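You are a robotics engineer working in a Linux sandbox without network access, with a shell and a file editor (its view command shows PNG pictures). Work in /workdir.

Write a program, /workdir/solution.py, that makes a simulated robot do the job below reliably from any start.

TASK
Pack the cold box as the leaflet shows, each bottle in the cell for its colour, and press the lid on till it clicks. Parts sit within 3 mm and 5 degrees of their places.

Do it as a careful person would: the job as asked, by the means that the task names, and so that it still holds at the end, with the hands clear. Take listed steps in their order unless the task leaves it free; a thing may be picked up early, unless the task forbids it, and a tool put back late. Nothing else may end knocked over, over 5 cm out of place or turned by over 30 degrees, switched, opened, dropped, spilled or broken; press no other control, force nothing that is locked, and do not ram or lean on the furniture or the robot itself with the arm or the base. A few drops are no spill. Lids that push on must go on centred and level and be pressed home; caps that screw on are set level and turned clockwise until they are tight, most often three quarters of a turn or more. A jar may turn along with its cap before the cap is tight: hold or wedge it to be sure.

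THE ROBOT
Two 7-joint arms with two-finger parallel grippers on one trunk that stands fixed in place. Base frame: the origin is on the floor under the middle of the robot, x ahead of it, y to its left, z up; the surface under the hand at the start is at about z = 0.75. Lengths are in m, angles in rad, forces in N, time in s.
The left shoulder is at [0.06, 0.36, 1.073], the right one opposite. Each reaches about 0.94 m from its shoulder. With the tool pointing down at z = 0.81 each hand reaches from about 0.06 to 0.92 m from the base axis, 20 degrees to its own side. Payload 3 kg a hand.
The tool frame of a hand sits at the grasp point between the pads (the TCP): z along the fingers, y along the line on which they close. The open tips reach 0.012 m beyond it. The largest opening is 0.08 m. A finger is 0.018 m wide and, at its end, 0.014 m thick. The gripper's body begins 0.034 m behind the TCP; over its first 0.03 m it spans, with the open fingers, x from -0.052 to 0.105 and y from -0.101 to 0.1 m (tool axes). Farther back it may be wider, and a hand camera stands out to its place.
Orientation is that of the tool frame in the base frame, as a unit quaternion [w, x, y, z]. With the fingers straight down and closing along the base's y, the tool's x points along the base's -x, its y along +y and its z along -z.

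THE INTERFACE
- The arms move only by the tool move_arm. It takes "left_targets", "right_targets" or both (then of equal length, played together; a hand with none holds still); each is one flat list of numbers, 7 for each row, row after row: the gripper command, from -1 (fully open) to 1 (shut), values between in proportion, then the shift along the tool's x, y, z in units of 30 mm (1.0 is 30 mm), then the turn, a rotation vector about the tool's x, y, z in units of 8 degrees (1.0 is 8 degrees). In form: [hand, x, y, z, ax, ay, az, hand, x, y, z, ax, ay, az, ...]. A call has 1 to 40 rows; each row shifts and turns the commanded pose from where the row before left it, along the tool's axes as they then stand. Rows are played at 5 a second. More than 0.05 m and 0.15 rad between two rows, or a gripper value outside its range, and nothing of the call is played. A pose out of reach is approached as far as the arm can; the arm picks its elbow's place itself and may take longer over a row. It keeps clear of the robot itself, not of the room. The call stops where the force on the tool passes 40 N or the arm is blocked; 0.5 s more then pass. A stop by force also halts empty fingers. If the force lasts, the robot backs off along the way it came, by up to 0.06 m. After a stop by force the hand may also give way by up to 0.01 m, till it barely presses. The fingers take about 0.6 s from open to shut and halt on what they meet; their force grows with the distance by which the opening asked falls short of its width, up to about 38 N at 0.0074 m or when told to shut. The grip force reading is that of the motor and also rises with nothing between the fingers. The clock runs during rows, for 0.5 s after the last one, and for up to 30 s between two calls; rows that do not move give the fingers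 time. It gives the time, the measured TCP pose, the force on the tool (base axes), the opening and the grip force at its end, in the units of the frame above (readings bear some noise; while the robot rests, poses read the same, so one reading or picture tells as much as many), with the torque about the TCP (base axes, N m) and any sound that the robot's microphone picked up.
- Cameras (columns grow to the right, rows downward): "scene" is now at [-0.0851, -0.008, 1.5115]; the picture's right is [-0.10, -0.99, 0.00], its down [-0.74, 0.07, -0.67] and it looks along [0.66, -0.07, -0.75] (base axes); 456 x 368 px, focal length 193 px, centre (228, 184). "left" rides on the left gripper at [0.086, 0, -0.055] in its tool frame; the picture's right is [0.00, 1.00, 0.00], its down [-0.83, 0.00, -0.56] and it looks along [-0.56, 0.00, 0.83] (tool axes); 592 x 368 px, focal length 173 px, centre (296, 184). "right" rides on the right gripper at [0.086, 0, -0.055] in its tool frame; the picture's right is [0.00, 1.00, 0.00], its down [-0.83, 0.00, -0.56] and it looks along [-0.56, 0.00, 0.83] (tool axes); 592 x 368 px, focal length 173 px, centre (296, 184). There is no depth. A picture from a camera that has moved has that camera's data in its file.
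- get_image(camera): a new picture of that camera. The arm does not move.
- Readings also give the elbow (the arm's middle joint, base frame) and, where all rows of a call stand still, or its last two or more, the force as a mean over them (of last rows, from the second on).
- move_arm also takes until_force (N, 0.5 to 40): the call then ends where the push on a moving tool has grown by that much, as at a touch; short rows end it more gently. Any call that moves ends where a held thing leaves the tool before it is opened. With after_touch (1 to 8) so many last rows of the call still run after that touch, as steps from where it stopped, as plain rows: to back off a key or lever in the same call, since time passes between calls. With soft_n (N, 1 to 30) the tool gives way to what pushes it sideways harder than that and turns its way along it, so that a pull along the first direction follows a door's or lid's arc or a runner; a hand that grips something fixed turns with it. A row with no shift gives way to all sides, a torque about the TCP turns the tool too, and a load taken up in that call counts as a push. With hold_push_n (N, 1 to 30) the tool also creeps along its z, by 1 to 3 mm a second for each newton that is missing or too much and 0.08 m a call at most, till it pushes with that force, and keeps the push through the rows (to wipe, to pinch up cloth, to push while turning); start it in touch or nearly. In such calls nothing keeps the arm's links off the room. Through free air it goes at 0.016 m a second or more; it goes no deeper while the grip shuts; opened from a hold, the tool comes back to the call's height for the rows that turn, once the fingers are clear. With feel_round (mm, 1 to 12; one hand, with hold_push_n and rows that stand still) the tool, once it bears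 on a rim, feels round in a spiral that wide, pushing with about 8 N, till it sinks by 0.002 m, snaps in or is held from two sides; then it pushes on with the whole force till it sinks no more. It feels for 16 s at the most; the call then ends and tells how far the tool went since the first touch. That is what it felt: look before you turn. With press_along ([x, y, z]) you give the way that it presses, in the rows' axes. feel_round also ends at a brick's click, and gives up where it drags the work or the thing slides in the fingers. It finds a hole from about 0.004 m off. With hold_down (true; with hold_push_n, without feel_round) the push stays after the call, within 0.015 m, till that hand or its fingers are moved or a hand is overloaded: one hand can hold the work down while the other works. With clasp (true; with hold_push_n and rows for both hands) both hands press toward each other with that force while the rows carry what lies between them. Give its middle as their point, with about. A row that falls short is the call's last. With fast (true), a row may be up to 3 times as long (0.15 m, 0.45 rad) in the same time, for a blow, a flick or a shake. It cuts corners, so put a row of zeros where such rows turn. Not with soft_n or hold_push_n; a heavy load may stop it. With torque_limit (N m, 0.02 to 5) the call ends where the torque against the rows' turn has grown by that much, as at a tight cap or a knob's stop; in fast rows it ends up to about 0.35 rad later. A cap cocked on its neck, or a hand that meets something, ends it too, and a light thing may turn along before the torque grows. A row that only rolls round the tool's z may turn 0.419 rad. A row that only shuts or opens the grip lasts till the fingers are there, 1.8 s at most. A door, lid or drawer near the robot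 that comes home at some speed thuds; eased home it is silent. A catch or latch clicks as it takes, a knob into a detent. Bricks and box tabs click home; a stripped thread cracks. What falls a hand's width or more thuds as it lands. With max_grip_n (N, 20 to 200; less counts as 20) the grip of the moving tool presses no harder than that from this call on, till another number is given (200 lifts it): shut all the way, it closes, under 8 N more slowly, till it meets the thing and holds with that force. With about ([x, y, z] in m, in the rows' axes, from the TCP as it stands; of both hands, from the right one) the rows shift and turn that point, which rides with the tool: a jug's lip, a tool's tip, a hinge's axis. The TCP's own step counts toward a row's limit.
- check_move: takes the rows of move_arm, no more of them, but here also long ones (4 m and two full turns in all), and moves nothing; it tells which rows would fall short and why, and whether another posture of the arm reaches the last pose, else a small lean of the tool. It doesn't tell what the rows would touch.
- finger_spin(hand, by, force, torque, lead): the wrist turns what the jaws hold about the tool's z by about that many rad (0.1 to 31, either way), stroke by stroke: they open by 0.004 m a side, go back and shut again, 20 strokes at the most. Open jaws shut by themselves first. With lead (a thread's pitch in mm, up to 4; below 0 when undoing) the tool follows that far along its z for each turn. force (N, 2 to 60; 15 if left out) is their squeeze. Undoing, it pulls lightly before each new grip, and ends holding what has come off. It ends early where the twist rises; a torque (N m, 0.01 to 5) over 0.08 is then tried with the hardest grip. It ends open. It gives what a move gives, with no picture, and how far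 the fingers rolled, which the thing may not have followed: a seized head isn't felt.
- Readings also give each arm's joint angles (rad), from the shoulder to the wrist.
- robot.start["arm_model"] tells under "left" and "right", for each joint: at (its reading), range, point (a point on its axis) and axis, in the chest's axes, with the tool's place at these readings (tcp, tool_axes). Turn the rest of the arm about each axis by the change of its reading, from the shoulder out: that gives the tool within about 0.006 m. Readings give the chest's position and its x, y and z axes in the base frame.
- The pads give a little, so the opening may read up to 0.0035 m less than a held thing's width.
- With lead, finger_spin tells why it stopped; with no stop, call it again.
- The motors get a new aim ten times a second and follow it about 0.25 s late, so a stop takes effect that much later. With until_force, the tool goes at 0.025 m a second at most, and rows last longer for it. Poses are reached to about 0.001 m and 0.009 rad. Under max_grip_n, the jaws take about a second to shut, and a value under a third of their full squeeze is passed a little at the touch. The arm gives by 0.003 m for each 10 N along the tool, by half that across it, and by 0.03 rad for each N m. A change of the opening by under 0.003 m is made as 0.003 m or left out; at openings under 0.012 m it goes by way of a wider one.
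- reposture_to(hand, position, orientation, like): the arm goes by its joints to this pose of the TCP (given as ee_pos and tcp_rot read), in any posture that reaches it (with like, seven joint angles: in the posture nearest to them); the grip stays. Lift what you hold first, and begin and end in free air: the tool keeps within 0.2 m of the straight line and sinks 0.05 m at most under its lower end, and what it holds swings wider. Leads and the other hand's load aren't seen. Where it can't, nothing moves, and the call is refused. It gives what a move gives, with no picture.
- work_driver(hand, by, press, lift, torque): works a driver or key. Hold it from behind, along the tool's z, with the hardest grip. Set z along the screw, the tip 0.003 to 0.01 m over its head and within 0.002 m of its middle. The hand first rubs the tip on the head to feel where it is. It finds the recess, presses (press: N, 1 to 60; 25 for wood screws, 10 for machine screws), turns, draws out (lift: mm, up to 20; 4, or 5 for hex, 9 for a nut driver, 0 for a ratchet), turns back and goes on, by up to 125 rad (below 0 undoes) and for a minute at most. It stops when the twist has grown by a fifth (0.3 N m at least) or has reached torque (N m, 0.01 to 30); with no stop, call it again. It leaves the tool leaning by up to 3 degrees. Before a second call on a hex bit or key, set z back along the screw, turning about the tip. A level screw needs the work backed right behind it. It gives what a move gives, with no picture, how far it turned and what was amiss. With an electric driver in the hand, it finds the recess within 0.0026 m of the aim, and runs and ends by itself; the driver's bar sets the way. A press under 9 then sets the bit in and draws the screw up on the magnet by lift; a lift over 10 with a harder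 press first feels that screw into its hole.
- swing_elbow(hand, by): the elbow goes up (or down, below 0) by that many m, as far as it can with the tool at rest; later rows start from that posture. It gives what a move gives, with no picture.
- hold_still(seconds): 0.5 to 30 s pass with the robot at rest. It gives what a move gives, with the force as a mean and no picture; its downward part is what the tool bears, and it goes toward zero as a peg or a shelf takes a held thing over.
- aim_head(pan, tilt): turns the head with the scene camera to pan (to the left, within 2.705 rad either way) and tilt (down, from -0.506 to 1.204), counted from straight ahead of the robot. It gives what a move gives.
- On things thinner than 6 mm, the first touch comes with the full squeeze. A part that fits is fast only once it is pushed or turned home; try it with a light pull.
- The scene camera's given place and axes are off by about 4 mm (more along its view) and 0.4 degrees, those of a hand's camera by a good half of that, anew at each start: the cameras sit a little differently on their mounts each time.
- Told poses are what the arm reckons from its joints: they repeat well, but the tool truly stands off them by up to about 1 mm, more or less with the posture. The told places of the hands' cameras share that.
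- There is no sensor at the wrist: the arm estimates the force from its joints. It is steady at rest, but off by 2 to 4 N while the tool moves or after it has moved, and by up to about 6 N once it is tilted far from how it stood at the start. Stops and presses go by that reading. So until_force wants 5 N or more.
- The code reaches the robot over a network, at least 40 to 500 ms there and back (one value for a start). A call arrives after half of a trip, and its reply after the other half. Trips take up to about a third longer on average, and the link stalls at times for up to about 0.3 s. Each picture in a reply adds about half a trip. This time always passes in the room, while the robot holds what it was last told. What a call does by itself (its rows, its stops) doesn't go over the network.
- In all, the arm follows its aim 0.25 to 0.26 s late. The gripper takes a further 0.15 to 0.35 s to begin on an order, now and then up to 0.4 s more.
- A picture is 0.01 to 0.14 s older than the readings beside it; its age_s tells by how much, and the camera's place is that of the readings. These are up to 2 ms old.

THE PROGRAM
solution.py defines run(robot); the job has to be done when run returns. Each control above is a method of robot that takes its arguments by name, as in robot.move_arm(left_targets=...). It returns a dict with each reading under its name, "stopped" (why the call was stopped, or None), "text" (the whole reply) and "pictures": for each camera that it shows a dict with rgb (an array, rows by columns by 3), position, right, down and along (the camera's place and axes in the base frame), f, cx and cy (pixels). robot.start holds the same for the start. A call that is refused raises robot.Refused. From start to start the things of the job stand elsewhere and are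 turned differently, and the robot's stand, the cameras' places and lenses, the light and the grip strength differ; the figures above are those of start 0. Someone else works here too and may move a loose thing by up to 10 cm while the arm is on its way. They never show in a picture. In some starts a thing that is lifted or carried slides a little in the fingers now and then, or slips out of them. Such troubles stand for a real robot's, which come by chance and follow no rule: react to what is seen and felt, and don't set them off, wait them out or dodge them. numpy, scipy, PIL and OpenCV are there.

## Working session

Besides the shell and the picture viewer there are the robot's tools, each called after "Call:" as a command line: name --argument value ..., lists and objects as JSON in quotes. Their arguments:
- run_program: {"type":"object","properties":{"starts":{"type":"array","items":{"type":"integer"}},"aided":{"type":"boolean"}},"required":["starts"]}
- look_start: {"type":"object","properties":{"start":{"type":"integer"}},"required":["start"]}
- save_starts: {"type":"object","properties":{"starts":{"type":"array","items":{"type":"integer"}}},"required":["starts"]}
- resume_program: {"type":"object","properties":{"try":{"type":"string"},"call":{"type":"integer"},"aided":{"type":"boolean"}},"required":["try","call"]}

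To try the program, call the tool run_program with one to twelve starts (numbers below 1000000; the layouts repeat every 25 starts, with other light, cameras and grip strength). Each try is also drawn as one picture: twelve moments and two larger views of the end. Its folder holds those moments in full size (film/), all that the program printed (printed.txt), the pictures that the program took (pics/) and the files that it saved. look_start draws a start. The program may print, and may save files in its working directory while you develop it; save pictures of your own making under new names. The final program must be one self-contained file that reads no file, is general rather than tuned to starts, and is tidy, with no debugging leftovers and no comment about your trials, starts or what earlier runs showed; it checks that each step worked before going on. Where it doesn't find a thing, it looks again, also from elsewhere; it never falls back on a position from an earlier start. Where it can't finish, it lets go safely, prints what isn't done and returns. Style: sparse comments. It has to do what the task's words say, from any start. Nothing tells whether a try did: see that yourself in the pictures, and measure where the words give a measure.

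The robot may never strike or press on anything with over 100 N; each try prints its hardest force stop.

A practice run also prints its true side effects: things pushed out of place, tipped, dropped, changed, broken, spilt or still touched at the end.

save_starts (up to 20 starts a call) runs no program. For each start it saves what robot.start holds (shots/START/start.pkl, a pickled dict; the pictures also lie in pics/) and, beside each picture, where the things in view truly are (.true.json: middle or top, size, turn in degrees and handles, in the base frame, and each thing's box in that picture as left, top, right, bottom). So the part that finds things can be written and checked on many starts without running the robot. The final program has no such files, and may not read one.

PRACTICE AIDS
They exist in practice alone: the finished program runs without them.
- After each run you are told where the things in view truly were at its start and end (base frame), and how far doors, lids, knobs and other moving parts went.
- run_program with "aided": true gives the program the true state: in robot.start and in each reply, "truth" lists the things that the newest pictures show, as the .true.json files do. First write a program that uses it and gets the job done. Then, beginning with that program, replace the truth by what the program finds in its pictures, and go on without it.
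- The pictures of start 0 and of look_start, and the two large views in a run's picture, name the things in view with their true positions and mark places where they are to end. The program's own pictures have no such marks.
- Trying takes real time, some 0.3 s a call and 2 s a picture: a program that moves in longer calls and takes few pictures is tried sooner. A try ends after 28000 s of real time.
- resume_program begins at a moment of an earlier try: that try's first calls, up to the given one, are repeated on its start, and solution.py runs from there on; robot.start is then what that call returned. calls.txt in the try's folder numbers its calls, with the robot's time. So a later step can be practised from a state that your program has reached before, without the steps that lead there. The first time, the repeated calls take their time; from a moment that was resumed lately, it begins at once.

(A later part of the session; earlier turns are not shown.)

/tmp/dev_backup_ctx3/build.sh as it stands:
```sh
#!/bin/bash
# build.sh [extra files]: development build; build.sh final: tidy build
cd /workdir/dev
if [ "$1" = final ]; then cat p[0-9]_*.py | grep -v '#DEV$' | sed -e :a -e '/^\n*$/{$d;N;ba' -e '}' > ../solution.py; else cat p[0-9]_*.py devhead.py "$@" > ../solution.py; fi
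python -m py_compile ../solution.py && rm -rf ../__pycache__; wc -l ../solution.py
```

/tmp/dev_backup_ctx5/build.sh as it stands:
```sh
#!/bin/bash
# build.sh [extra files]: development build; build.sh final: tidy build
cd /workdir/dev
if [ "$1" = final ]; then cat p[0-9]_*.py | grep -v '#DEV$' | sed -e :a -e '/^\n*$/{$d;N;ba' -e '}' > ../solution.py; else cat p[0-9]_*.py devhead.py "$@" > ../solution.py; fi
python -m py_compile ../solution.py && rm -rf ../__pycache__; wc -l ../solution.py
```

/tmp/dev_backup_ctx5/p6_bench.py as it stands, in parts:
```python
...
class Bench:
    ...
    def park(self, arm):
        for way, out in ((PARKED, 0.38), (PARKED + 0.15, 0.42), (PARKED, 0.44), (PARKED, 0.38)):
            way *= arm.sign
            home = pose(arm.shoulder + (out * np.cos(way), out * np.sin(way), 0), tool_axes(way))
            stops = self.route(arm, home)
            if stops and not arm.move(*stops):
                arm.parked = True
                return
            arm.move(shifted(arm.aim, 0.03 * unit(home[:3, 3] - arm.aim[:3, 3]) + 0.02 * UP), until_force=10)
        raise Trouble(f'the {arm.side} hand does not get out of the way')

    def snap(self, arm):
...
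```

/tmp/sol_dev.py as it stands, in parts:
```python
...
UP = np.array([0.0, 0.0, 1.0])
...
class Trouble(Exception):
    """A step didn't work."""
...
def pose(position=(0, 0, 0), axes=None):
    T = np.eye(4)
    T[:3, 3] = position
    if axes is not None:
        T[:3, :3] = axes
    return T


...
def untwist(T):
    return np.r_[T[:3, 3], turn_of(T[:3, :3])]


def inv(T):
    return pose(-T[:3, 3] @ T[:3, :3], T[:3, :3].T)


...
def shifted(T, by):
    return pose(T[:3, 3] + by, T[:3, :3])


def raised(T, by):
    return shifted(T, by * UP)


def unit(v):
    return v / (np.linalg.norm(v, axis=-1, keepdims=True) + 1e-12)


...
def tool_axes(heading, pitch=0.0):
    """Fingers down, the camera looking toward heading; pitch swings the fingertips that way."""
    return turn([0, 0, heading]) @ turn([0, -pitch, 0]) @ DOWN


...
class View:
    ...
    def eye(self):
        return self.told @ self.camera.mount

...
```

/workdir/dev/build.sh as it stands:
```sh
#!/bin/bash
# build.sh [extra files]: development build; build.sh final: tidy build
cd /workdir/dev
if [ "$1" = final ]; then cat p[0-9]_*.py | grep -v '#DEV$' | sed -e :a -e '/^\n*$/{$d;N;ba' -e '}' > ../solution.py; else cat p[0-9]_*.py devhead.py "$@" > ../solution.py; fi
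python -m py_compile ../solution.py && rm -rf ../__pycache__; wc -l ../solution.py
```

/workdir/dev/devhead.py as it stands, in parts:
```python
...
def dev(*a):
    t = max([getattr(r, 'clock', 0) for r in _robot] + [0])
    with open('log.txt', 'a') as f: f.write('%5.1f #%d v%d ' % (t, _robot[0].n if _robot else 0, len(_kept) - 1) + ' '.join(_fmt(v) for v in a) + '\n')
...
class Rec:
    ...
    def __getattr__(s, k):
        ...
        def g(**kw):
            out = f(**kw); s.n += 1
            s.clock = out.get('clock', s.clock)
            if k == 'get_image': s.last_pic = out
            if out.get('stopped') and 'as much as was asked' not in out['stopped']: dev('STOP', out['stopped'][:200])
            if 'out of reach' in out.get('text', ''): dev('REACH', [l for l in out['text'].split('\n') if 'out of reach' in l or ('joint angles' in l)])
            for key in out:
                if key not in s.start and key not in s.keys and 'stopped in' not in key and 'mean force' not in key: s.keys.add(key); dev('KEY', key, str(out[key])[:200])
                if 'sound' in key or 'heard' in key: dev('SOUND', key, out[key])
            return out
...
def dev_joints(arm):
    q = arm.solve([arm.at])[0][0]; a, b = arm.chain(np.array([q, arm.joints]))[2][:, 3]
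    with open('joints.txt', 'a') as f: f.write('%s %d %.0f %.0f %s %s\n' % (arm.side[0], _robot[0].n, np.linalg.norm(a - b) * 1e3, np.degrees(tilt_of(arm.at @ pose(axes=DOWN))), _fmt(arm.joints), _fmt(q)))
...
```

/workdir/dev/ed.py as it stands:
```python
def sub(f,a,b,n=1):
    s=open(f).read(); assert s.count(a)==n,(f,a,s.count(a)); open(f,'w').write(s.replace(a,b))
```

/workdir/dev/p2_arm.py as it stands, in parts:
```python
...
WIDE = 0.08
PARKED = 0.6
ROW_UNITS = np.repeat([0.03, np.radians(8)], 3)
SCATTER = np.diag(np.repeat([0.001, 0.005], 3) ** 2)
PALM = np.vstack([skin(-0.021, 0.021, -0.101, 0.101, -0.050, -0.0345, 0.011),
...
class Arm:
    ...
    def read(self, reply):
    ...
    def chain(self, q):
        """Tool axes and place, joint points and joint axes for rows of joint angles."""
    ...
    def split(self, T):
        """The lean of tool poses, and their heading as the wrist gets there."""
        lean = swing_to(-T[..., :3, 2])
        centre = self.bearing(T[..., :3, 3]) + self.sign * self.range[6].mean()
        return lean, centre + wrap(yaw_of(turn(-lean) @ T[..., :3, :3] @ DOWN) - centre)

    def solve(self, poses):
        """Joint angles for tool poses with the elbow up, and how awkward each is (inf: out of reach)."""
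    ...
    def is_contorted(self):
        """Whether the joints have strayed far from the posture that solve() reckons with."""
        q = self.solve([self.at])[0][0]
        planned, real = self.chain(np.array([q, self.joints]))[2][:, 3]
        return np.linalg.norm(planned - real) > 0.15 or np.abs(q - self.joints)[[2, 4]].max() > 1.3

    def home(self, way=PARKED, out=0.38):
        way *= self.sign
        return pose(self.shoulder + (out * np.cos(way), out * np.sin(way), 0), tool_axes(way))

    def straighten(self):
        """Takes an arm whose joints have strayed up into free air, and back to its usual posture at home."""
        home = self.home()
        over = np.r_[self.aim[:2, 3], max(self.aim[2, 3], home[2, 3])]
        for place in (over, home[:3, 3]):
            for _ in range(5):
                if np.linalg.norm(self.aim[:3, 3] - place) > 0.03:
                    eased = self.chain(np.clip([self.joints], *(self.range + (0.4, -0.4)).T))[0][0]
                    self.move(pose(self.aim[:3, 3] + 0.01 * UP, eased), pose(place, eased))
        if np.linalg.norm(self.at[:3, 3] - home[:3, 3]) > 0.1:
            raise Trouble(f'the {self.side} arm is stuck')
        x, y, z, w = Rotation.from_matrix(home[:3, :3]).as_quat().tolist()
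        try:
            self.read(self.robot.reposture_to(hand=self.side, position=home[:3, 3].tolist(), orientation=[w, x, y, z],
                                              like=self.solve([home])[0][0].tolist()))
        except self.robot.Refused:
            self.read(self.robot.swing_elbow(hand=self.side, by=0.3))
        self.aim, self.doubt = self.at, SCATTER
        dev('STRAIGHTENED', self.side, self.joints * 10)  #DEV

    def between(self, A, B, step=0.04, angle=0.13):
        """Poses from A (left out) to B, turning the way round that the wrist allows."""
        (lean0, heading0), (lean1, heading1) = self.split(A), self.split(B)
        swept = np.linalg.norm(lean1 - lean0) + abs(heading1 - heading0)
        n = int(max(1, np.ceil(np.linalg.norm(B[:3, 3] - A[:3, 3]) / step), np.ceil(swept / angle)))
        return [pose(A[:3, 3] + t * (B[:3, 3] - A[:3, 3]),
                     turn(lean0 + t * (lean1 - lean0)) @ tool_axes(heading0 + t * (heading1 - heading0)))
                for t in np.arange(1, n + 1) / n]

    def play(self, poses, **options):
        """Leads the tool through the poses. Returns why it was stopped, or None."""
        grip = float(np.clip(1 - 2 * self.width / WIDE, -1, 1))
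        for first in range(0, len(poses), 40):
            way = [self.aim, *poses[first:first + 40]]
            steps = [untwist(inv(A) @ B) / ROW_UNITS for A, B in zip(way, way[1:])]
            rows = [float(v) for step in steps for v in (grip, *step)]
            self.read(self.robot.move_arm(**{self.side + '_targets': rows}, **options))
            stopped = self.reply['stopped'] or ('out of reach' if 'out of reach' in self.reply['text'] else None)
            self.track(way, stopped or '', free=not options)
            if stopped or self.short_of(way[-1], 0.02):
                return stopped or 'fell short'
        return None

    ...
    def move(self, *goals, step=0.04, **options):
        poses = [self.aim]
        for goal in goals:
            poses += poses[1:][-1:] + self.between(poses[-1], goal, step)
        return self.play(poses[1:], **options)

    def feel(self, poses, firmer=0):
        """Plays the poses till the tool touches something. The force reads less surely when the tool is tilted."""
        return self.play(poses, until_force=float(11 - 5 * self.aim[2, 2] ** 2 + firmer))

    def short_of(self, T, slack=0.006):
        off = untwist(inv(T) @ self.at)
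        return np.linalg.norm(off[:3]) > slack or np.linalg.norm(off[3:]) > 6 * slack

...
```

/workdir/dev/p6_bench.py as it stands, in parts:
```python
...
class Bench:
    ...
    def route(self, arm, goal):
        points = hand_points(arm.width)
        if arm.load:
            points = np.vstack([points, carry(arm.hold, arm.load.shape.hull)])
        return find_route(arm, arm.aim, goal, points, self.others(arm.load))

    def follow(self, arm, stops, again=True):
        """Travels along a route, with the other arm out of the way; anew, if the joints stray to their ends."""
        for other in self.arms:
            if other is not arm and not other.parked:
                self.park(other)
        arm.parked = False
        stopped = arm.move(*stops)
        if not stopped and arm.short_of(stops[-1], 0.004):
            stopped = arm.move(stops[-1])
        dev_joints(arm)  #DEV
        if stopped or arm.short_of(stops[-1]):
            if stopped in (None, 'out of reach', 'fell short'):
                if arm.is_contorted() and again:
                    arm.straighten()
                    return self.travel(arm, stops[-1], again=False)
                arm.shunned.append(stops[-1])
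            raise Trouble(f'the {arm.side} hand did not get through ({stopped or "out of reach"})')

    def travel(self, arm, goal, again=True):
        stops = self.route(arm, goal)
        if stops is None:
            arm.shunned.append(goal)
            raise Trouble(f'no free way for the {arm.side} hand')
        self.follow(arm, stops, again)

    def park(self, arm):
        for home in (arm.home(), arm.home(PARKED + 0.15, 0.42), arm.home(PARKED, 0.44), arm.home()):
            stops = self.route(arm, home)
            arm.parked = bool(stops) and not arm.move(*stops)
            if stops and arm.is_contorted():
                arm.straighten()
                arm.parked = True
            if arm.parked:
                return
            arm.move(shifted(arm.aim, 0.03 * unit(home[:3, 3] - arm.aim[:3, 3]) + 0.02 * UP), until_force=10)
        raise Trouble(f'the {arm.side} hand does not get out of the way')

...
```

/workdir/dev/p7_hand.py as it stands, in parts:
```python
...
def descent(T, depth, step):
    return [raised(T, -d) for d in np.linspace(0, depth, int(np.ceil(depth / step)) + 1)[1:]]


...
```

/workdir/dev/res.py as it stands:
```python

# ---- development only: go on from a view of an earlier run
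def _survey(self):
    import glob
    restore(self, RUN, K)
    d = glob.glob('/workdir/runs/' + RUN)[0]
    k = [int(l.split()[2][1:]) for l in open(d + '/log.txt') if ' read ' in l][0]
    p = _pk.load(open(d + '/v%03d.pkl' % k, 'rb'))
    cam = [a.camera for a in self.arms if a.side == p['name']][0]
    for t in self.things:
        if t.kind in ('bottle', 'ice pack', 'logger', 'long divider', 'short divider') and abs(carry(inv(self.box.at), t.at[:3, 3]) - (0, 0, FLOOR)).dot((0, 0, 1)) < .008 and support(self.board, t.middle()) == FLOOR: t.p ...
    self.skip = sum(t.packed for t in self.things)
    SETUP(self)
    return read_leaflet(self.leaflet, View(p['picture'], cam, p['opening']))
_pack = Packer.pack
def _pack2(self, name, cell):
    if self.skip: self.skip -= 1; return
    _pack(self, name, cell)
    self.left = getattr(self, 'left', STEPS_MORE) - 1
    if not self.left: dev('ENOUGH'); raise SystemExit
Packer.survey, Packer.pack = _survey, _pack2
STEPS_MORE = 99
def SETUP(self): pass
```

```bash
cd /workdir/dev; cut -c1-220 ../runs/041_start89/log.txt | grep -v KEY | head -30; cat ../runs/041_start89/joints.txt
```

```text
475.6 #2 v0    true [0.3 -2.2 1.1] tilt 58 span 8 boxerr [0.9 -0.9 -0.3 1.4 1.6 8.4]
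477.4 #3 v0 REACH ['left_joint angles: [0.188, -0.689, -0.707, 2.557, -0.463, 1.182, 0.389]', 'right_joint angles: [-1.307, 0.632, 1.4, 2.224, 2.833, -0.574, -2.121]', 'right hand out of reach, approached as far as the a
483.1 #5 v0 REACH ['left_joint angles: [0.188, -0.688, -0.707, 2.557, -0.463, 1.182, 0.389]', 'right_joint angles: [-2.293, 1.159, 1.901, 2.431, 2.855, -0.574, -2.894]', 'right hand out of reach, approached as far as the
487.5 #7 v0 REACH ['left_joint angles: [0.188, -0.689, -0.707, 2.557, -0.463, 1.182, 0.389]', 'right_joint angles: [-2.625, 1.368, 1.838, 2.522, 2.779, -0.41, -3.424]', 'right hand out of reach, approached as far as the 
487.5 #7 v0 STRAIGHTENED right [-26.2 13.7 18.4 25.2 27.8 -4.1 -34.2]
490.9 #8 v0 REACH ['left_joint angles: [0.187, -0.689, -0.707, 2.557, -0.463, 1.182, 0.389]', 'right_joint angles: [-2.026, 0.857, 1.848, 2.321, 2.611, -0.572, -3.629]', 'right hand out of reach, approached as far as the
490.9 #8 v0 FAILED the right hand did not get through (out of reach)
492.2 #10 v1    true [-0.6 -0.3 -0.9] tilt 1 span 1 boxerr [0.0 0.0 0.0 0.0 0.0 0.0]
493.6 #11 v1 REACH ['left_joint angles: [0.188, -0.689, -0.707, 2.557, -0.463, 1.182, 0.389]', 'right_joint angles: [-2.005, 0.845, 1.847, 2.321, 2.594, -0.572, -3.63]', 'right hand out of reach, approached as far as the
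498.1 #13 v1 REACH ['left_joint angles: [0.187, -0.689, -0.707, 2.557, -0.461, 1.182, 0.389]', 'right_joint angles: [-2.498, 1.395, 1.948, 2.485, 2.501, -0.572, -3.636]', 'right hand out of reach, approached as far as th
499.4 #14 v1 REACH ['left_joint angles: [0.187, -0.689, -0.707, 2.557, -0.461, 1.182, 0.389]', 'right_joint angles: [-2.498, 1.395, 1.95, 2.485, 2.501, -0.571, -3.636]', 'right hand out of reach, approached as far as the
499.4 #14 v1 STRAIGHTENED right [-25.0 13.9 19.5 24.8 25.0 -5.7 -36.4]
501.0 #15 v1 REACH ['left_joint angles: [0.187, -0.689, -0.707, 2.557, -0.461, 1.182, 0.389]', 'right_joint angles: [-2.393, 1.251, 1.995, 2.494, 2.41, -0.574, -3.63]', 'right hand out of reach, approached as far as the 
516.4 #18 v1 SOUND heard thud
r 3 220 29 [-1.3 0.6 1.4 2.2 2.8 -0.6 -2.1] [0.0 -0.2 0.0 2.7 0.9 0.6 0.1]
r 8 280 43 [-2.0 0.9 1.8 2.3 2.6 -0.6 -3.6] [-0.4 -0.5 0.0 2.8 1.1 0.7 -1.8]
r 11 276 42 [-2.0 0.8 1.8 2.3 2.6 -0.6 -3.6] [-0.4 -0.4 0.0 2.8 1.1 0.6 -1.8]
r 15 383 58 [-2.4 1.3 2.0 2.5 2.4 -0.6 -3.6] [-0.8 -0.6 0.0 2.9 1.3 0.9 -2.1]
```

```bash
cd /workdir/dev; python - <<'E'
from ed import sub
sub('devhead.py',"            out = f(**kw); s.n += 1\n","""            try: out = f(**kw)
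            except s.Refused as e: dev('REFUSED', k, str(e)[:400]); raise
            s.n += 1
""")
sub('devhead.py',"[l for l in out['text'].split('\\n') if 'out of reach' in l or ('joint angles' in l)]","[l[l.find('row'):] if 'out of reach' in l else l[l.find('['):] for l in out['text'].split('\\n') if 'out of reach' in l or (l.startswith(kw.get('hand') or list(kw)[0].split('_')[0]) and 'joint angles' in l)]")
E
cat > x.py <<'E'
RUN, K, STEPS_MORE = '037_start89', 57, 1
def SETUP(self):
    arm = self.arms[1]; arm.width = 0
    def rep(T, like=True):
        x, y, z, w = Rotation.from_matrix(T[:3, :3]).as_quat().tolist()
        kw = dict(like=arm.solve([T])[0][0].tolist()) if like else {}
        try:
            arm.read(self.robot.reposture_to(hand=arm.side, position=T[:3, 3].tolist(), orientation=[w, x, y, z], **kw)); arm.aim = arm.at
            dev('OK', arm.joints * 10, arm.at[:3, 3] * 1e3, arm.reply['text'][:300]); return True
        except self.robot.Refused: return False
    dev('at', arm.at[:3, 3] * 1e3)
    H = arm.home()
    for T, like in ((H, True), (raised(arm.at, .15), True), (raised(H, .15), True), (arm.home(0.2, 0.55), True), (H, False), (raised(arm.at, .15), False)):
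        if rep(T, like): break
    raise SystemExit
E
./build.sh res.py x.py
```

```text
2289 ../solution.py
```

Call:
resume_program --try "037_start89" --call 214

```text
start 89: the program ran to its end; ended at 476 s after 6 calls; force stops 0; side effects: cold bottle1 is still touched; picture: runs/042_start89/film.png
truly, at the start (base frame, m): long divider middle [0.708, 0.042, 0.787], turned -135.0 degrees; short divider middle [0.714, 0.127, 0.787], turned -135.0 degrees; short divider middle [0.622, 0.035, 0.787], turned -135.0 degrees; ice pack middle [0.504, -0.129, 0.802], turned -135.0 degrees; ice pack middle [0.448, -0.186, 0.802], turned -135.0 degrees; pink yoghurt bottle middle [0.609, -0.291, 0.805], turned -135.0 degrees; yellow yoghurt bottle middle [0.389, -0.338, 0.771], turned -45.0 degrees; green yoghurt bottle middle [0.614, -0.17, 0.805], turned -99.0 degrees; yellow yoghurt bottle middle [0.682, -0.228, 0.805], turned -132.0 degrees; green yoghurt bottle middle [0.54, -0.37, 0.805], turned 138.0 degrees; pink yoghurt bottle middle [0.509, -0.253, 0.805], turned 126.0 degrees; temperature logger middle [0.575, -0.073, 0.803], turned -135.0 degrees; cold box lid middle [0.948, 0.177, 0.795], turned -12.0 degrees; cold box leaflet middle [0.724, -0.51, 0.883], turned -137.0 degrees; packing board middle [0.73, -0.023, 0.767], turned -135.0 degrees
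truly, at the end (base frame, m): long divider middle [0.774, -0.067, 0.803], turned -135.0 degrees; short divider middle [0.757, -0.084, 0.803], turned 136.0 degrees; short divider middle [0.791, -0.049, 0.803], turned 136.0 degrees; ice pack middle [0.849, 0.009, 0.818], turned 45.0 degrees; ice pack middle [0.7, -0.143, 0.818], turned -135.0 degrees; pink yoghurt bottle middle [0.831, -0.049, 0.821], turned 151.0 degrees; yellow yoghurt bottle middle [0.443, -0.283, 0.921], turned -7.0 degrees; green yoghurt bottle middle [0.759, -0.121, 0.821], turned -99.0 degrees; yellow yoghurt bottle middle [0.796, -0.086, 0.821], turned -133.0 degrees; green yoghurt bottle middle [0.54, -0.37, 0.805], turned 138.0 degrees; pink yoghurt bottle middle [0.509, -0.253, 0.805], turned 126.0 degrees; temperature logger middle [0.695, -0.11, 0.819], turned -120.0 degrees; cold box lid middle [0.948, 0.177, 0.795], turned -12.0 degrees; cold box leaflet middle [0.724, -0.51, 0.883], turned -137.0 degrees; cold box middle [0.775, -0.067, 0.801], turned -135.0 degrees; packing board middle [0.73, -0.023, 0.767], turned -135.0 degrees
```

```bash
cd /workdir/dev; cut -c1-460 ../runs/042_start89/log.txt | grep -v KEY | head -30; grep -h STRAIGHTENED ../runs/03[367]*/log.txt | head -30
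```

```text
  0.0 #0 v-1 at [458.9 -315.5 940.7]
  0.0 #0 v-1 REFUSED reposture_to it found no way there; nothing moved
  0.0 #0 v-1 REFUSED reposture_to it found no way there; nothing moved
  0.0 #0 v-1 REFUSED reposture_to it found no way there; nothing moved
  0.0 #0 v-1 REFUSED reposture_to it found no way there; nothing moved
  0.0 #0 v-1 REFUSED reposture_to it found no way there; nothing moved
  0.0 #0 v-1 REFUSED reposture_to it found no way there; nothing moved
538.7 #263 v72 STRAIGHTENED right [-5.8 -5.2 -0.1 25.8 -0.1 10.8 0.1]
394.1 #193 v52 STRAIGHTENED left [-5.8 -5.2 -0.2 25.8 -0.1 10.8 0.1]
484.1 #216 v61 STRAIGHTENED left [-5.9 -5.2 -0.1 25.8 -0.1 10.8 0.0]
615.8 #275 v75 STRAIGHTENED right [-5.9 -5.2 -0.1 25.8 -0.1 10.8 0.1]
802.9 #351 v101 STRAIGHTENED right [-5.9 -5.2 -0.1 25.9 -0.0 10.8 0.1]
566.4 #260 v68 STRAIGHTENED right [-5.9 -5.2 -0.1 25.8 -0.0 10.8 0.0]
192.6 #79 v24 STRAIGHTENED left [-5.9 -5.2 -0.1 25.8 -0.1 10.8 0.0]
 40.0 #19 v7 STRAIGHTENED right [-5.9 -5.2 -0.1 25.8 -0.0 10.8 0.0]
547.9 #239 v63 STRAIGHTENED right [-5.9 -5.2 -0.1 25.8 -0.1 10.8 0.0]
662.2 #291 v75 STRAIGHTENED left [-5.9 -5.3 -0.1 25.8 -0.0 10.8 0.0]
278.1 #125 v35 STRAIGHTENED left [-5.8 -5.2 -0.2 25.9 -0.1 10.8 0.1]
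464.0 #212 v57 STRAIGHTENED right [-5.9 -5.2 -0.1 25.8 -0.1 10.8 0.0]
678.1 #308 v82 STRAIGHTENED left [-5.9 -5.2 -0.1 25.8 -0.1 10.8 0.0]
437.3 #206 v56 STRAIGHTENED left [-5.9 -5.2 -0.1 25.8 -0.1 10.8 0.1]
503.9 #234 v64 STRAIGHTENED right [-5.9 -5.2 -0.1 25.8 -0.1 10.8 0.1]
822.8 #374 v113 STRAIGHTENED right [-5.9 -5.2 -0.1 25.8 -0.1 10.8 0.1]
954.1 #434 v142 STRAIGHTENED right [-5.9 -5.2 -0.1 25.8 -0.0 10.8 0.0]
333.3 #146 v41 STRAIGHTENED left [-5.9 -5.2 -0.1 25.8 -0.1 10.8 -0.0]
484.8 #204 v59 STRAIGHTENED right [-5.9 -5.2 -0.1 25.9 -0.0 10.8 0.0]
615.4 #258 v69 STRAIGHTENED left [-5.9 -5.2 -0.1 25.8 -0.0 10.8 0.0]
699.7 #302 v82 STRAIGHTENED left [-5.8 -5.2 -0.1 25.8 -0.1 10.8 0.1]
1211.0 #558 v178 STRAIGHTENED right [-5.9 -5.2 -0.1 25.8 -0.1 10.8 0.1]
522.7 #212 v59 STRAIGHTENED left [-5.9 -5.2 -0.1 25.8 -0.1 10.8 0.1]
630.6 #257 v75 STRAIGHTENED right [-5.9 -5.2 -0.1 25.8 -0.1 10.8 0.0]
813.6 #317 v102 STRAIGHTENED right [-6.0 -5.2 0.0 25.8 0.0 10.8 -0.0]
1003.6 #380 v128 STRAIGHTENED right [-5.9 -5.2 -0.0 25.9 -0.0 10.8 0.1]
1183.2 #443 v154 STRAIGHTENED right [-5.9 -5.2 -0.1 25.8 -0.1 10.8 0.0]
670.6 #317 v89 STRAIGHTENED left [-5.9 -5.2 -0.1 25.8 -0.1 10.8 0.1]
985.5 #462 v128 STRAIGHTENED left [-5.9 -5.2 -0.1 25.8 -0.0 10.8 0.0]
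766.6 #369 v100 STRAIGHTENED right [-5.9 -5.2 -0.1 25.8 0.0 10.8 0.0]
```

```bash
cd /workdir/dev; python - <<'E'
from ed import sub
s=open('p2_arm.py').read()
i=s.index('    def home(self'); j=s.index('        except self.robot.Refused:')
s=s[:i]+'''    def straighten(self):
        x, y, z, w = Rotation.from_matrix(self.aim[:3, :3]).as_quat().tolist()
        place, usual = self.aim[:3, 3].tolist(), self.solve([self.aim])[0][0].tolist()
        try:
            self.read(self.robot.reposture_to(hand=self.side, position=place, orientation=[w, x, y, z], like=usual))
'''+s[j:]
open('p2_arm.py','w').write(s)
sub('p2_arm.py','''        return np.linalg.norm(planned - real) > 0.15 or np.abs(q - self.joints)[[2, 4]].max() > 1.3
''','''        return np.linalg.norm(planned - real) > 0.15 or np.abs(q - self.joints)[[2, 4]].max() > 1.3 or self.is_flipped()

    def is_flipped(self):
        """Whether the wrist is bent backward, where it soon comes to its end."""
        return self.joints[5] < 0.05
''')
sub('p2_arm.py','''    def feel(self''','''    def retrace(self, stops):
        """Goes back to the first of the stops from wherever among them the tool has got to."""
        def distance(leg):
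            poses = self.between(*stops[leg:leg + 2])
            return min(np.linalg.norm(untwist(inv(T) @ self.at) / ROW_UNITS) for T in poses)

        self.move(*stops[min(range(len(stops) - 1), key=distance)::-1])

    def feel(self''')
s=open('p6_bench.py').read()
i=s.index('    def follow(self'); j=s.index('    def travel(self')
s=s[:i]+'''    def follow(self, arm, stops, again=True):
        """Travels along a route, with the other arm out of the way. If the joints stray, it starts afresh."""
        for other in self.arms:
            if other is not arm and not other.parked:
                self.park(other)
        arm.parked, start, goal = False, arm.aim, stops[-1]
        stopped = arm.move(*stops)
        if not stopped and arm.short_of(goal, 0.004):
            stopped = arm.move(goal)
        dev_joints(arm)  #DEV
        if not stopped and (arm.short_of(goal) or arm.is_flipped()):
            stopped = OUT_OF_REACH
        if stopped == OUT_OF_REACH:
            if arm.is_contorted():
                arm.retrace([start, *stops])
                dev('RETRACED', arm.joints * 10)  #DEV
                if again:
                    self.park(arm)
                    return self.travel(arm, goal, again=False)
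            arm.shunned.append(goal)
        if stopped:
            raise Trouble(f'the {arm.side} hand did not get through ({stopped})')

'''+s[j:]
i=s.index('        for home in (arm.home()'); j=s.index('            arm.move(shifted(arm.aim, 0.03 * unit(home')
s=s[:i]+'''        for way, out in ((PARKED, 0.38), (PARKED + 0.15, 0.42), (PARKED, 0.44), (PARKED, 0.38)):
            way *= arm.sign
            home = pose(arm.shoulder + (out * np.cos(way), out * np.sin(way), 0), tool_axes(way))
            stops = self.route(arm, home)
            if stops and not arm.move(*stops):
                arm.parked = True
                if arm.is_contorted():
                    arm.straighten()
                return
'''+s[j:]
open('p6_bench.py','w').write(s)
sub('p2_arm.py',"('out of reach' if 'out of reach' in self.reply['text'] else None)","(OUT_OF_REACH if 'out of reach' in self.reply['text'] else None)")
sub('p2_arm.py',"return stopped or 'fell short'","return stopped or OUT_OF_REACH")
sub('p2_arm.py',"PARKED = 0.6\n","PARKED = 0.6\nOUT_OF_REACH = 'out of reach'\n")
sub('p8_job.py','''            if arm.load:
                arm.feel(descent(arm.aim, 0.3, 0.005))
                self.let_go''','''            if arm.load and arm.feel(descent(arm.aim, 0.3, 0.005)):
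                self.let_go''')
E
cat > x.py <<'E'
RUN, K, STEPS_MORE = '037_start89', 56, 1
_solve = Arm.solve
def _old(self, poses):
    q, c = _solve(self, poses)
    return q, c - 4 * np.maximum(0, q[:, 3] - 2.4) * np.abs(q[:, 4])
Arm.solve = _old
E
./build.sh res.py x.py
```

```text
2284 ../solution.py
```

Call:
resume_program --try "037_start89" --call 207

```text
start 89: the program ran to its end; ended at 553 s after 91 calls; force stops 0; side effects: none; picture: runs/043_start89/film.png
truly, at the start (base frame, m): long divider middle [0.708, 0.042, 0.787], turned -135.0 degrees; short divider middle [0.714, 0.127, 0.787], turned -135.0 degrees; short divider middle [0.622, 0.035, 0.787], turned -135.0 degrees; ice pack middle [0.504, -0.129, 0.802], turned -135.0 degrees; ice pack middle [0.448, -0.186, 0.802], turned -135.0 degrees; pink yoghurt bottle middle [0.609, -0.291, 0.805], turned -135.0 degrees; yellow yoghurt bottle middle [0.389, -0.338, 0.771], turned -45.0 degrees; green yoghurt bottle middle [0.614, -0.17, 0.805], turned -99.0 degrees; yellow yoghurt bottle middle [0.682, -0.228, 0.805], turned -132.0 degrees; green yoghurt bottle middle [0.54, -0.37, 0.805], turned 138.0 degrees; pink yoghurt bottle middle [0.509, -0.253, 0.805], turned 126.0 degrees; temperature logger middle [0.575, -0.073, 0.803], turned -135.0 degrees; cold box lid middle [0.948, 0.177, 0.795], turned -12.0 degrees; cold box leaflet middle [0.724, -0.51, 0.883], turned -137.0 degrees; packing board middle [0.73, -0.023, 0.767], turned -135.0 degrees
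truly, at the end (base frame, m): long divider middle [0.774, -0.067, 0.803], turned -135.0 degrees; short divider middle [0.757, -0.084, 0.803], turned 136.0 degrees; short divider middle [0.791, -0.049, 0.803], turned 136.0 degrees; ice pack middle [0.849, 0.009, 0.818], turned 45.0 degrees; ice pack middle [0.7, -0.143, 0.818], turned -135.0 degrees; pink yoghurt bottle middle [0.831, -0.049, 0.821], turned 151.0 degrees; yellow yoghurt bottle middle [0.389, -0.338, 0.771], turned -45.0 degrees; green yoghurt bottle middle [0.759, -0.121, 0.821], turned -99.0 degrees; yellow yoghurt bottle middle [0.796, -0.086, 0.821], turned -133.0 degrees; green yoghurt bottle middle [0.54, -0.37, 0.805], turned 138.0 degrees; pink yoghurt bottle middle [0.509, -0.253, 0.805], turned 126.0 degrees; temperature logger middle [0.695, -0.11, 0.819], turned -120.0 degrees; cold box lid middle [0.948, 0.177, 0.795], turned -12.0 degrees; cold box leaflet middle [0.724, -0.51, 0.883], turned -137.0 degrees
Trying again: the right hand does not get out of the way.
Trying again: the right hand does not get out of the way.
Trying again: the right hand does not get out of the way.
Trying again: the right hand does not get out of the way.
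Trying again: the right hand does not get out of the way.
Trying again: the right hand does not get out of the way.
Trying again: the right hand does not get out of the way.
Trying again: the right hand does not get out of the way.
Trying again: the right hand does not get out of the way.
Stopped: the right hand does not get out of the way. Not done: yellow bottle, green bottle, pink bottle, lid.
```

```bash
cd /workdir/dev; cut -c1-200 ../runs/043_start89/log.txt | grep -v -E 'KEY|steady|gauge' | head -50; cat ../runs/043_start89/joints.txt | head -30
```

```text
  0.0 #0 v-1 read [0.0 2.0] [9.8 9.3 9.4]
  0.0 #0 v-1 read [1.0 1.0] [9.0 9.3 7.9]
  0.0 #0 v-1 STAGE yellow bottle right [0.0 0.0 86.5] lean 45 skew 0 drop 0 cost 4.26 from [417.6 -80.7 12.8] tilt 90.7 to [245.0 -90.0 0.0]
465.5 #2 v-1 REACH ['[-0.428, 0.525, 0.726, 1.862, 2.852, -0.571, -1.887]', 'row 20 (row 20: joint 5, 6 at its end (1 is at the shoulder); short by 0.007 m and 0.052 rad)']
465.5 #2 v-1 RETRACED [-4.3 5.2 7.3 18.6 28.5 -5.7 -18.9]
466.5 #3 v-1 REACH ['[-0.463, 0.499, 0.745, 1.892, 2.854, -0.569, -1.909]', 'row 1 (row 1: joint 5, 6 at its end (1 is at the shoulder); short by 0.027 m and 0.035 rad)']
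467.7 #4 v-1 REACH ['[-0.515, 0.476, 0.78, 1.913, 2.878, -0.571, -1.939]', 'row 1 (row 1: joint 5, 6 at its end (1 is at the shoulder); short by 0.009 m and 0.017 rad)']
468.6 #5 v-1 REACH ['[-0.553, 0.452, 0.803, 1.939, 2.878, -0.569, -1.95]', 'row 1 (row 1: joint 5, 6 at its end (1 is at the shoulder); short by 0.027 m and 0.035 rad)']
469.8 #6 v-1 REACH ['[-0.611, 0.433, 0.848, 1.96, 2.876, -0.572, -1.96]', 'row 1 (row 1: joint 5, 6 at its end (1 is at the shoulder); short by 0.009 m and 0.017 rad)']
470.9 #7 v-1 REACH ['[-0.672, 0.417, 0.895, 1.984, 2.875, -0.569, -1.972]', 'row 1 (row 1: joint 5, 6 at its end (1 is at the shoulder); short by 0.028 m and 0.035 rad)']
472.2 #8 v-1 REACH ['[-0.744, 0.396, 0.955, 2.002, 2.876, -0.578, -1.983]', 'row 1 (row 1: joint 5, 6 at its end (1 is at the shoulder); short by 0.009 m and 0.017 rad)']
473.2 #9 v-1 REACH ['[-0.817, 0.375, 1.012, 2.033, 2.876, -0.565, -1.997]', 'row 1 (row 1: joint 5, 6 at its end (1 is at the shoulder); short by 0.028 m and 0.052 rad)']
474.4 #10 v-1 REACH ['[-0.904, 0.356, 1.089, 2.054, 2.876, -0.571, -2.005]', 'row 1 (row 1: joint 5, 6 at its end (1 is at the shoulder); short by 0.009 m and 0.017 rad)']
474.4 #10 v-1 TROUBLE the right hand does not get out of the way
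475.3 #11 v-1 REACH ['[-0.909, 0.358, 1.093, 2.054, 2.876, -0.571, -2.009]', 'row 1 (row 1: joint 5, 6 at its end (1 is at the shoulder); short by 0.036 m and 0.052 rad)']
476.5 #12 v-1 REACH ['[-1.007, 0.339, 1.178, 2.077, 2.876, -0.571, -2.018]', 'row 1 (row 1: joint 5, 6 at its end (1 is at the shoulder); short by 0.009 m and 0.017 rad)']
477.6 #13 v-1 REACH ['[-1.096, 0.33, 1.251, 2.101, 2.876, -0.567, -2.033]', 'row 1 (row 1: joint 5, 6 at its end (1 is at the shoulder); short by 0.028 m and 0.035 rad)']
478.8 #14 v-1 REACH ['[-1.201, 0.318, 1.342, 2.122, 2.876, -0.567, -2.039]', 'row 1 (row 1: joint 5, 6 at its end (1 is at the shoulder); short by 0.028 m and 0.017 rad)']
479.8 #15 v-1 REACH ['[-1.206, 0.318, 1.346, 2.122, 2.876, -0.567, -2.04]', 'row 1 (row 1: joint 5, 6 at its end (1 is at the shoulder); short by 0.038 m and 0.052 rad)']
481.0 #16 v-1 REACH ['[-1.316, 0.311, 1.44, 2.14, 2.876, -0.567, -2.056]', 'row 1 (row 1: joint 5, 6 at its end (1 is at the shoulder); short by 0.009 m and 0.017 rad)']
482.0 #17 v-1 REACH ['[-1.321, 0.311, 1.443, 2.14, 2.876, -0.569, -2.058]', 'row 1 (row 1: joint 5, 6 at its end (1 is at the shoulder); short by 0.035 m and 0.052 rad)']
483.2 #18 v-1 REACH ['[-1.428, 0.311, 1.538, 2.157, 2.876, -0.576, -2.068]', 'row 1 (row 1: joint 5, 6 at its end (1 is at the shoulder); short by 0.029 m and 0.017 rad)']
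483.2 #18 v-1 TROUBLE the right hand does not get out of the way
484.2 #19 v-1 REACH ['[-1.538, 0.297, 1.628, 2.185, 2.875, -0.569, -2.087]', 'row 1 (row 1: joint 5, 6 at its end (1 is at the shoulder); short by 0.028 m and 0.07 rad)']
485.3 #20 v-1 REACH ['[-1.628, 0.311, 1.705, 2.201, 2.876, -0.569, -2.101]', 'row 1 (row 1: joint 5, 6 at its end (1 is at the shoulder); short by 0.031 m and 0.017 rad)']
486.2 #21 v-1 REACH ['[-1.648, 0.309, 1.719, 2.206, 2.869, -0.572, -2.101]', 'row 1 (row 1: joint 5, 6 at its end (1 is at the shoulder); short by 0.032 m and 0.052 rad)']
487.3 #22 v-1 REACH ['[-1.712, 0.321, 1.773, 2.217, 2.859, -0.576, -2.107]', 'row 1 (row 1: joint 5, 6 at its end (1 is at the shoulder); short by 0.031 m and 0.017 rad)']
488.2 #23 v-1 REACH ['[-1.733, 0.328, 1.787, 2.224, 2.852, -0.576, -2.11]', 'row 1 (row 1: joint 5, 6 at its end (1 is at the shoulder); short by 0.033 m and 0.07 rad)']
489.3 #24 v-1 REACH ['[-1.792, 0.34, 1.836, 2.234, 2.834, -0.576, -2.11]', 'row 1 (row 1: joint 5, 6 at its end (1 is at the shoulder); short by 0.031 m and 0.017 rad)']
490.3 #25 v-1 REACH ['[-1.808, 0.349, 1.847, 2.241, 2.827, -0.574, -2.11]', 'row 1 (row 1: joint 5, 6 at its end (1 is at the shoulder); short by 0.036 m and 0.087 rad)']
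491.4 #26 v-1 REACH ['[-1.881, 0.347, 1.899, 2.25, 2.854, -0.576, -2.149]', 'row 1 (row 1: joint 5, 6 at its end (1 is at the shoulder); short by 0.031 m and 0.017 rad)']
491.4 #26 v-1 TROUBLE the right hand does not get out of the way
492.4 #27 v-1 REACH ['[-1.895, 0.354, 1.906, 2.257, 2.845, -0.576, -2.149]', 'row 1 (row 1: joint 5, 6 at its end (1 is at the shoulder); short by 0.034 m and 0.087 rad)']
493.5 #28 v-1 REACH ['[-1.965, 0.368, 1.97, 2.274, 2.826, -0.572, -2.133]', 'row 1 (row 1: joint 5, 6 at its end (1 is at the shoulder); short by 0.031 m and 0.017 rad)']
494.4 #29 v-1 REACH ['[-1.991, 0.358, 1.974, 2.276, 2.859, -0.567, -2.175]', 'row 1 (row 1: joint 5, 6 at its end (1 is at the shoulder); short by 0.037 m and 0.07 rad)']
495.4 #30 v-1 REACH ['[-2.03, 0.379, 2.007, 2.283, 2.838, -0.574, -2.171]', 'row 1 (row 1: joint 5, 6 at its end (1 is at the shoulder); short by 0.031 m and 0.017 rad)']
496.4 #31 v-1 REACH ['[-2.03, 0.384, 2.002, 2.286, 2.833, -0.574, -2.173]', 'row 1 (row 1: joint 5, 6 at its end (1 is at the shoulder); short by 0.033 m and 0.087 rad)']
497.3 #32 v-1 REACH ['[-2.072, 0.375, 2.025, 2.288, 2.862, -0.569, -2.213]', 'row 1 (row 1: joint 5, 6 at its end (1 is at the shoulder); short by 0.035 m and 0.0 rad)']
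498.3 #33 v-1 REACH ['[-2.084, 0.374, 2.037, 2.292, 2.855, -0.572, -2.21]', 'row 1 (row 1: joint 5, 6 at its end (1 is at the shoulder); short by 0.03 m and 0.087 rad)']
499.2 #34 v-1 REACH ['[-2.112, 0.387, 2.058, 2.3, 2.843, -0.571, -2.206]', 'row 1 (row 1: joint 5, 6 at its end (1 is at the shoulder); short by 0.035 m and 0.0 rad)']
499.2 #34 v-1 TROUBLE the right hand does not get out of the way
500.2 #35 v-1 REACH ['[-2.117, 0.393, 2.059, 2.306, 2.836, -0.569, -2.206]', 'row 1 (row 1: joint 5, 6 at its end (1 is at the shoulder); short by 0.03 m and 0.087 rad)']
501.1 #36 v-1 REACH ['[-2.126, 0.401, 2.066, 2.306, 2.829, -0.578, -2.204]', 'row 1 (row 1: joint 5, 6 at its end (1 is at the shoulder); short by 0.035 m and 0.0 rad)']
502.1 #37 v-1 REACH ['[-2.149, 0.391, 2.066, 2.306, 2.864, -0.574, -2.248]', 'row 1 (row 1: joint 5, 6 at its end (1 is at the shoulder); short by 0.033 m and 0.07 rad)']
503.0 #38 v-1 REACH ['[-2.171, 0.403, 2.087, 2.313, 2.852, -0.572, -2.243]', 'row 1 (row 1: joint 5, 6 at its end (1 is at the shoulder); short by 0.035 m and 0.0 rad)']
504.0 #39 v-1 REACH ['[-2.173, 0.4, 2.087, 2.311, 2.843, -0.574, -2.243]', 'row 1 (row 1: joint 5, 6 at its end (1 is at the shoulder); short by 0.03 m and 0.087 rad)']
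504.9 #40 v-1 REACH ['[-2.19, 0.41, 2.101, 2.316, 2.833, -0.572, -2.239]', 'row 1 (row 1: joint 5, 6 at its end (1 is at the shoulder); short by 0.035 m and 0.0 rad)']
505.9 #41 v-1 REACH ['[-2.194, 0.415, 2.1, 2.321, 2.827, -0.571, -2.241]', 'row 1 (row 1: joint 5, 6 at its end (1 is at the shoulder); short by 0.027 m and 0.087 rad)']
506.8 #42 v-1 REACH ['[-2.227, 0.403, 2.11, 2.316, 2.869, -0.576, -2.292]', 'row 1 (row 1: joint 5, 6 at its end (1 is at the shoulder); short by 0.035 m and 0.0 rad)']
506.8 #42 v-1 TROUBLE the right hand does not get out of the way
r 1 416 46 [-2.0 1.3 1.4 3.0 1.1 -0.6 0.5] [-0.2 -0.0 0.0 3.0 2.0 0.7 0.3]
```

```bash
cd /workdir/dev; python - <<'E'
from ed import sub
s=open('p2_arm.py').read()
i=s.index('    def straighten(self'); j=s.index('    def between(self')
s=s[:i]+'''    def home(self, way=PARKED, out=0.38):
        way *= self.sign
        return pose(self.shoulder + (out * np.cos(way), out * np.sin(way), 0), tool_axes(way))

    def straighten(self):
        """Brings joints that have strayed back to the usual posture, in hops that take the tool up and home."""
        home = self.home()
        first, usual, start = self.joints, self.solve([home])[0][0], self.at[:3, 3]
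        for share in np.linspace(0, 1, int(np.abs(usual - first).max() / 0.4) + 3)[1:]:
            q = first + share * (usual - first)
            place = start + (home[:3, 3] - start) * (share, share, min(1, 4 * share)) + 0.08 * np.sin(np.pi * share) * UP
            for _ in range(20):
                q = np.clip(q, *(self.range + (0.08, -0.08)).T)
                (R,), (p,), (points,), (axes,) = self.chain(q[None])
                J = np.cross(axes, p - points)
                q = q + J @ np.linalg.solve(J.T @ J + 0.01 * np.eye(3), place - p)
            x, y, z, w = Rotation.from_matrix(R).as_quat().tolist()
            try:
                self.read(self.robot.reposture_to(hand=self.side, position=p.tolist(), orientation=[w, x, y, z],
                                                  like=q.tolist()))
                dev('hop', q * 10, self.joints * 10, self.at[:3, 3] * 1e3, np.degrees(np.arccos(-R[2, 2])), self.reply['stopped'])  #DEV
            except self.robot.Refused:
                continue
            if self.reply['stopped']:
                break
        self.aim, self.doubt = self.at, SCATTER
        dev('STRAIGHTENED', self.side, self.joints * 10)  #DEV

'''+s[j:]
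i=s.index('    def retrace(self'); j=s.index('    def feel(self')
s=s[:i]+s[j:]
open('p2_arm.py','w').write(s)
E
cat > x.py <<'E'
RUN, K, STEPS_MORE = '037_start89', 57, 1
def SETUP(self):
    arm = self.arms[1]; arm.width = 0
    arm.straighten()
    raise SystemExit
E
./build.sh res.py x.py
```

```text
2293 ../solution.py
```

Call:
resume_program --try "037_start89" --call 214

```text
start 89: the program ran to its end; ended at 478 s after 2 calls; force stops 0; side effects: none; picture: runs/044_start89/film.png
truly, at the start (base frame, m): long divider middle [0.708, 0.042, 0.787], turned -135.0 degrees; short divider middle [0.714, 0.127, 0.787], turned -135.0 degrees; short divider middle [0.622, 0.035, 0.787], turned -135.0 degrees; ice pack middle [0.504, -0.129, 0.802], turned -135.0 degrees; ice pack middle [0.448, -0.186, 0.802], turned -135.0 degrees; pink yoghurt bottle middle [0.609, -0.291, 0.805], turned -135.0 degrees; yellow yoghurt bottle middle [0.389, -0.338, 0.771], turned -45.0 degrees; green yoghurt bottle middle [0.614, -0.17, 0.805], turned -99.0 degrees; yellow yoghurt bottle middle [0.682, -0.228, 0.805], turned -132.0 degrees; green yoghurt bottle middle [0.54, -0.37, 0.805], turned 138.0 degrees; pink yoghurt bottle middle [0.509, -0.253, 0.805], turned 126.0 degrees; temperature logger middle [0.575, -0.073, 0.803], turned -135.0 degrees; cold box lid middle [0.948, 0.177, 0.795], turned -12.0 degrees; cold box leaflet middle [0.724, -0.51, 0.883], turned -137.0 degrees; packing board middle [0.73, -0.023, 0.767], turned -135.0 degrees
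truly, at the end (base frame, m): long divider middle [0.774, -0.067, 0.803], turned -135.0 degrees; short divider middle [0.757, -0.084, 0.803], turned 136.0 degrees; short divider middle [0.791, -0.049, 0.803], turned 136.0 degrees; ice pack middle [0.849, 0.009, 0.818], turned 45.0 degrees; ice pack middle [0.7, -0.143, 0.818], turned -135.0 degrees; pink yoghurt bottle middle [0.831, -0.049, 0.821], turned 151.0 degrees; yellow yoghurt bottle middle [0.409, -0.34, 0.771], turned -83.0 degrees; green yoghurt bottle middle [0.759, -0.121, 0.821], turned -99.0 degrees; yellow yoghurt bottle middle [0.796, -0.086, 0.821], turned -133.0 degrees; green yoghurt bottle middle [0.54, -0.37, 0.805], turned 138.0 degrees; pink yoghurt bottle middle [0.509, -0.253, 0.805], turned 126.0 degrees; temperature logger middle [0.695, -0.11, 0.819], turned -120.0 degrees; cold box lid middle [0.948, 0.177, 0.795], turned -12.0 degrees; cold box leaflet middle [0.724, -0.51, 0.883], turned -137.0 degrees
```

```bash
cd /workdir/dev; cut -c1-200 ../runs/044_start89/log.txt | grep -v -E 'KEY|steady|gauge' | head -50
```

```text
476.8 #1 v-1 hop [-11.7 -3.9 14.7 23.3 27.8 -6.3 -19.1] [-12.0 -3.0 15.2 23.1 26.6 -5.1 -17.8] [490.1 -328.5 1018] 37.2 None
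478.1 #2 v-1 STOP stopped (right hand): the held thing left the tool; the commanded pose is now the measured one
478.1 #2 v-1 SOUND heard thud
478.1 #2 v-1 hop [-9.2 -8.1 13.4 25.6 23.8 -5.0 -16.7] [-11.4 -3.7 14.9 23.5 25.9 -5.1 -17.5] [480.8 -335.3 1026] 67.8 stopped (right hand): the held thing left the tool; the commanded pose is now the
478.1 #2 v-1 STRAIGHTENED right [-11.4 -3.7 14.9 23.5 25.9 -5.1 -17.5]
```

```bash
cd /workdir/dev; cat > x.py <<'E'
RUN, K, STEPS_MORE = '037_start89', 57, 1
def SETUP(self):
    arm = self.arms[1]; arm.width = arm.opening
    dev('start', arm.joints * 10, arm.at[:3, 3] * 1e3)
    arm.straighten()
    raise SystemExit
E
./build.sh res.py x.py
```

```text
2294 ../solution.py
```

Call:
resume_program --try "037_start89" --call 208

```text
start 89: the program ran to its end; ended at 482 s after 6 calls; force stops 0; side effects: none; picture: runs/045_start89/film.png
truly, at the start (base frame, m): long divider middle [0.708, 0.042, 0.787], turned -135.0 degrees; short divider middle [0.714, 0.127, 0.787], turned -135.0 degrees; short divider middle [0.622, 0.035, 0.787], turned -135.0 degrees; ice pack middle [0.504, -0.129, 0.802], turned -135.0 degrees; ice pack middle [0.448, -0.186, 0.802], turned -135.0 degrees; pink yoghurt bottle middle [0.609, -0.291, 0.805], turned -135.0 degrees; yellow yoghurt bottle middle [0.389, -0.338, 0.771], turned -45.0 degrees; green yoghurt bottle middle [0.614, -0.17, 0.805], turned -99.0 degrees; yellow yoghurt bottle middle [0.682, -0.228, 0.805], turned -132.0 degrees; green yoghurt bottle middle [0.54, -0.37, 0.805], turned 138.0 degrees; pink yoghurt bottle middle [0.509, -0.253, 0.805], turned 126.0 degrees; temperature logger middle [0.575, -0.073, 0.803], turned -135.0 degrees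; cold box lid middle [0.948, 0.177, 0.795], turned -12.0 degrees; cold box leaflet middle [0.724, -0.51, 0.883], turned -137.0 degrees; packing board middle [0.73, -0.023, 0.767], turned -135.0 degrees
truly, at the end (base frame, m): long divider middle [0.774, -0.067, 0.803], turned -135.0 degrees; short divider middle [0.757, -0.084, 0.803], turned 136.0 degrees; short divider middle [0.791, -0.049, 0.803], turned 136.0 degrees; ice pack middle [0.849, 0.009, 0.818], turned 45.0 degrees; ice pack middle [0.7, -0.143, 0.818], turned -135.0 degrees; pink yoghurt bottle middle [0.831, -0.049, 0.821], turned 151.0 degrees; yellow yoghurt bottle middle [0.389, -0.338, 0.771], turned -45.0 degrees; green yoghurt bottle middle [0.759, -0.121, 0.821], turned -99.0 degrees; yellow yoghurt bottle middle [0.796, -0.086, 0.821], turned -133.0 degrees; green yoghurt bottle middle [0.54, -0.37, 0.805], turned 138.0 degrees; pink yoghurt bottle middle [0.509, -0.253, 0.805], turned 126.0 degrees; cold box lid middle [0.948, 0.177, 0.795], turned -12.0 degrees; cold box leaflet middle [0.724, -0.51, 0.883], turned -137.0 degrees
solution.py:505: RuntimeWarning: invalid value encountered in arccos
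  dev('hop', q * 10, self.joints * 10, self.at[:3, 3] * 1e3, np.degrees(np.arccos(-R[2, 2])), self.reply['stopped'])  #DEV
```

Call:
resume_program --try "037_start89" --call 241

```text
start 89: the program ran to its end; ended at 514 s after 9 calls; force stops 0; side effects: cold bottle1 is still touched; picture: runs/046_start89/film.png
truly, at the start (base frame, m): long divider middle [0.708, 0.042, 0.787], turned -135.0 degrees; short divider middle [0.714, 0.127, 0.787], turned -135.0 degrees; short divider middle [0.622, 0.035, 0.787], turned -135.0 degrees; ice pack middle [0.504, -0.129, 0.802], turned -135.0 degrees; ice pack middle [0.448, -0.186, 0.802], turned -135.0 degrees; pink yoghurt bottle middle [0.609, -0.291, 0.805], turned -135.0 degrees; yellow yoghurt bottle middle [0.389, -0.338, 0.771], turned -45.0 degrees; green yoghurt bottle middle [0.614, -0.17, 0.805], turned -99.0 degrees; yellow yoghurt bottle middle [0.682, -0.228, 0.805], turned -132.0 degrees; green yoghurt bottle middle [0.54, -0.37, 0.805], turned 138.0 degrees; pink yoghurt bottle middle [0.509, -0.253, 0.805], turned 126.0 degrees; temperature logger middle [0.575, -0.073, 0.803], turned -135.0 degrees; cold box lid middle [0.948, 0.177, 0.795], turned -12.0 degrees; cold box leaflet middle [0.724, -0.51, 0.883], turned -137.0 degrees; packing board middle [0.73, -0.023, 0.767], turned -135.0 degrees
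truly, at the end (base frame, m): long divider middle [0.774, -0.067, 0.803], turned -135.0 degrees; short divider middle [0.757, -0.084, 0.803], turned 136.0 degrees; short divider middle [0.791, -0.049, 0.803], turned 136.0 degrees; ice pack middle [0.849, 0.009, 0.818], turned 45.0 degrees; ice pack middle [0.7, -0.143, 0.818], turned -135.0 degrees; pink yoghurt bottle middle [0.831, -0.049, 0.821], turned 151.0 degrees; yellow yoghurt bottle middle [0.35, -0.559, 1.045], turned -21.0 degrees; green yoghurt bottle middle [0.759, -0.121, 0.821], turned -99.0 degrees; yellow yoghurt bottle middle [0.796, -0.086, 0.821], turned -133.0 degrees; green yoghurt bottle middle [0.54, -0.37, 0.805], turned 138.0 degrees; pink yoghurt bottle middle [0.509, -0.253, 0.805], turned 126.0 degrees; cold box lid middle [0.948, 0.177, 0.795], turned -12.0 degrees; cold box leaflet middle [0.724, -0.51, 0.883], turned -137.0 degrees
solution.py:505: RuntimeWarning: invalid value encountered in arccos
  dev('hop', q * 10, self.joints * 10, self.at[:3, 3] * 1e3, np.degrees(np.arccos(-R[2, 2])), self.reply['stopped'])  #DEV
```

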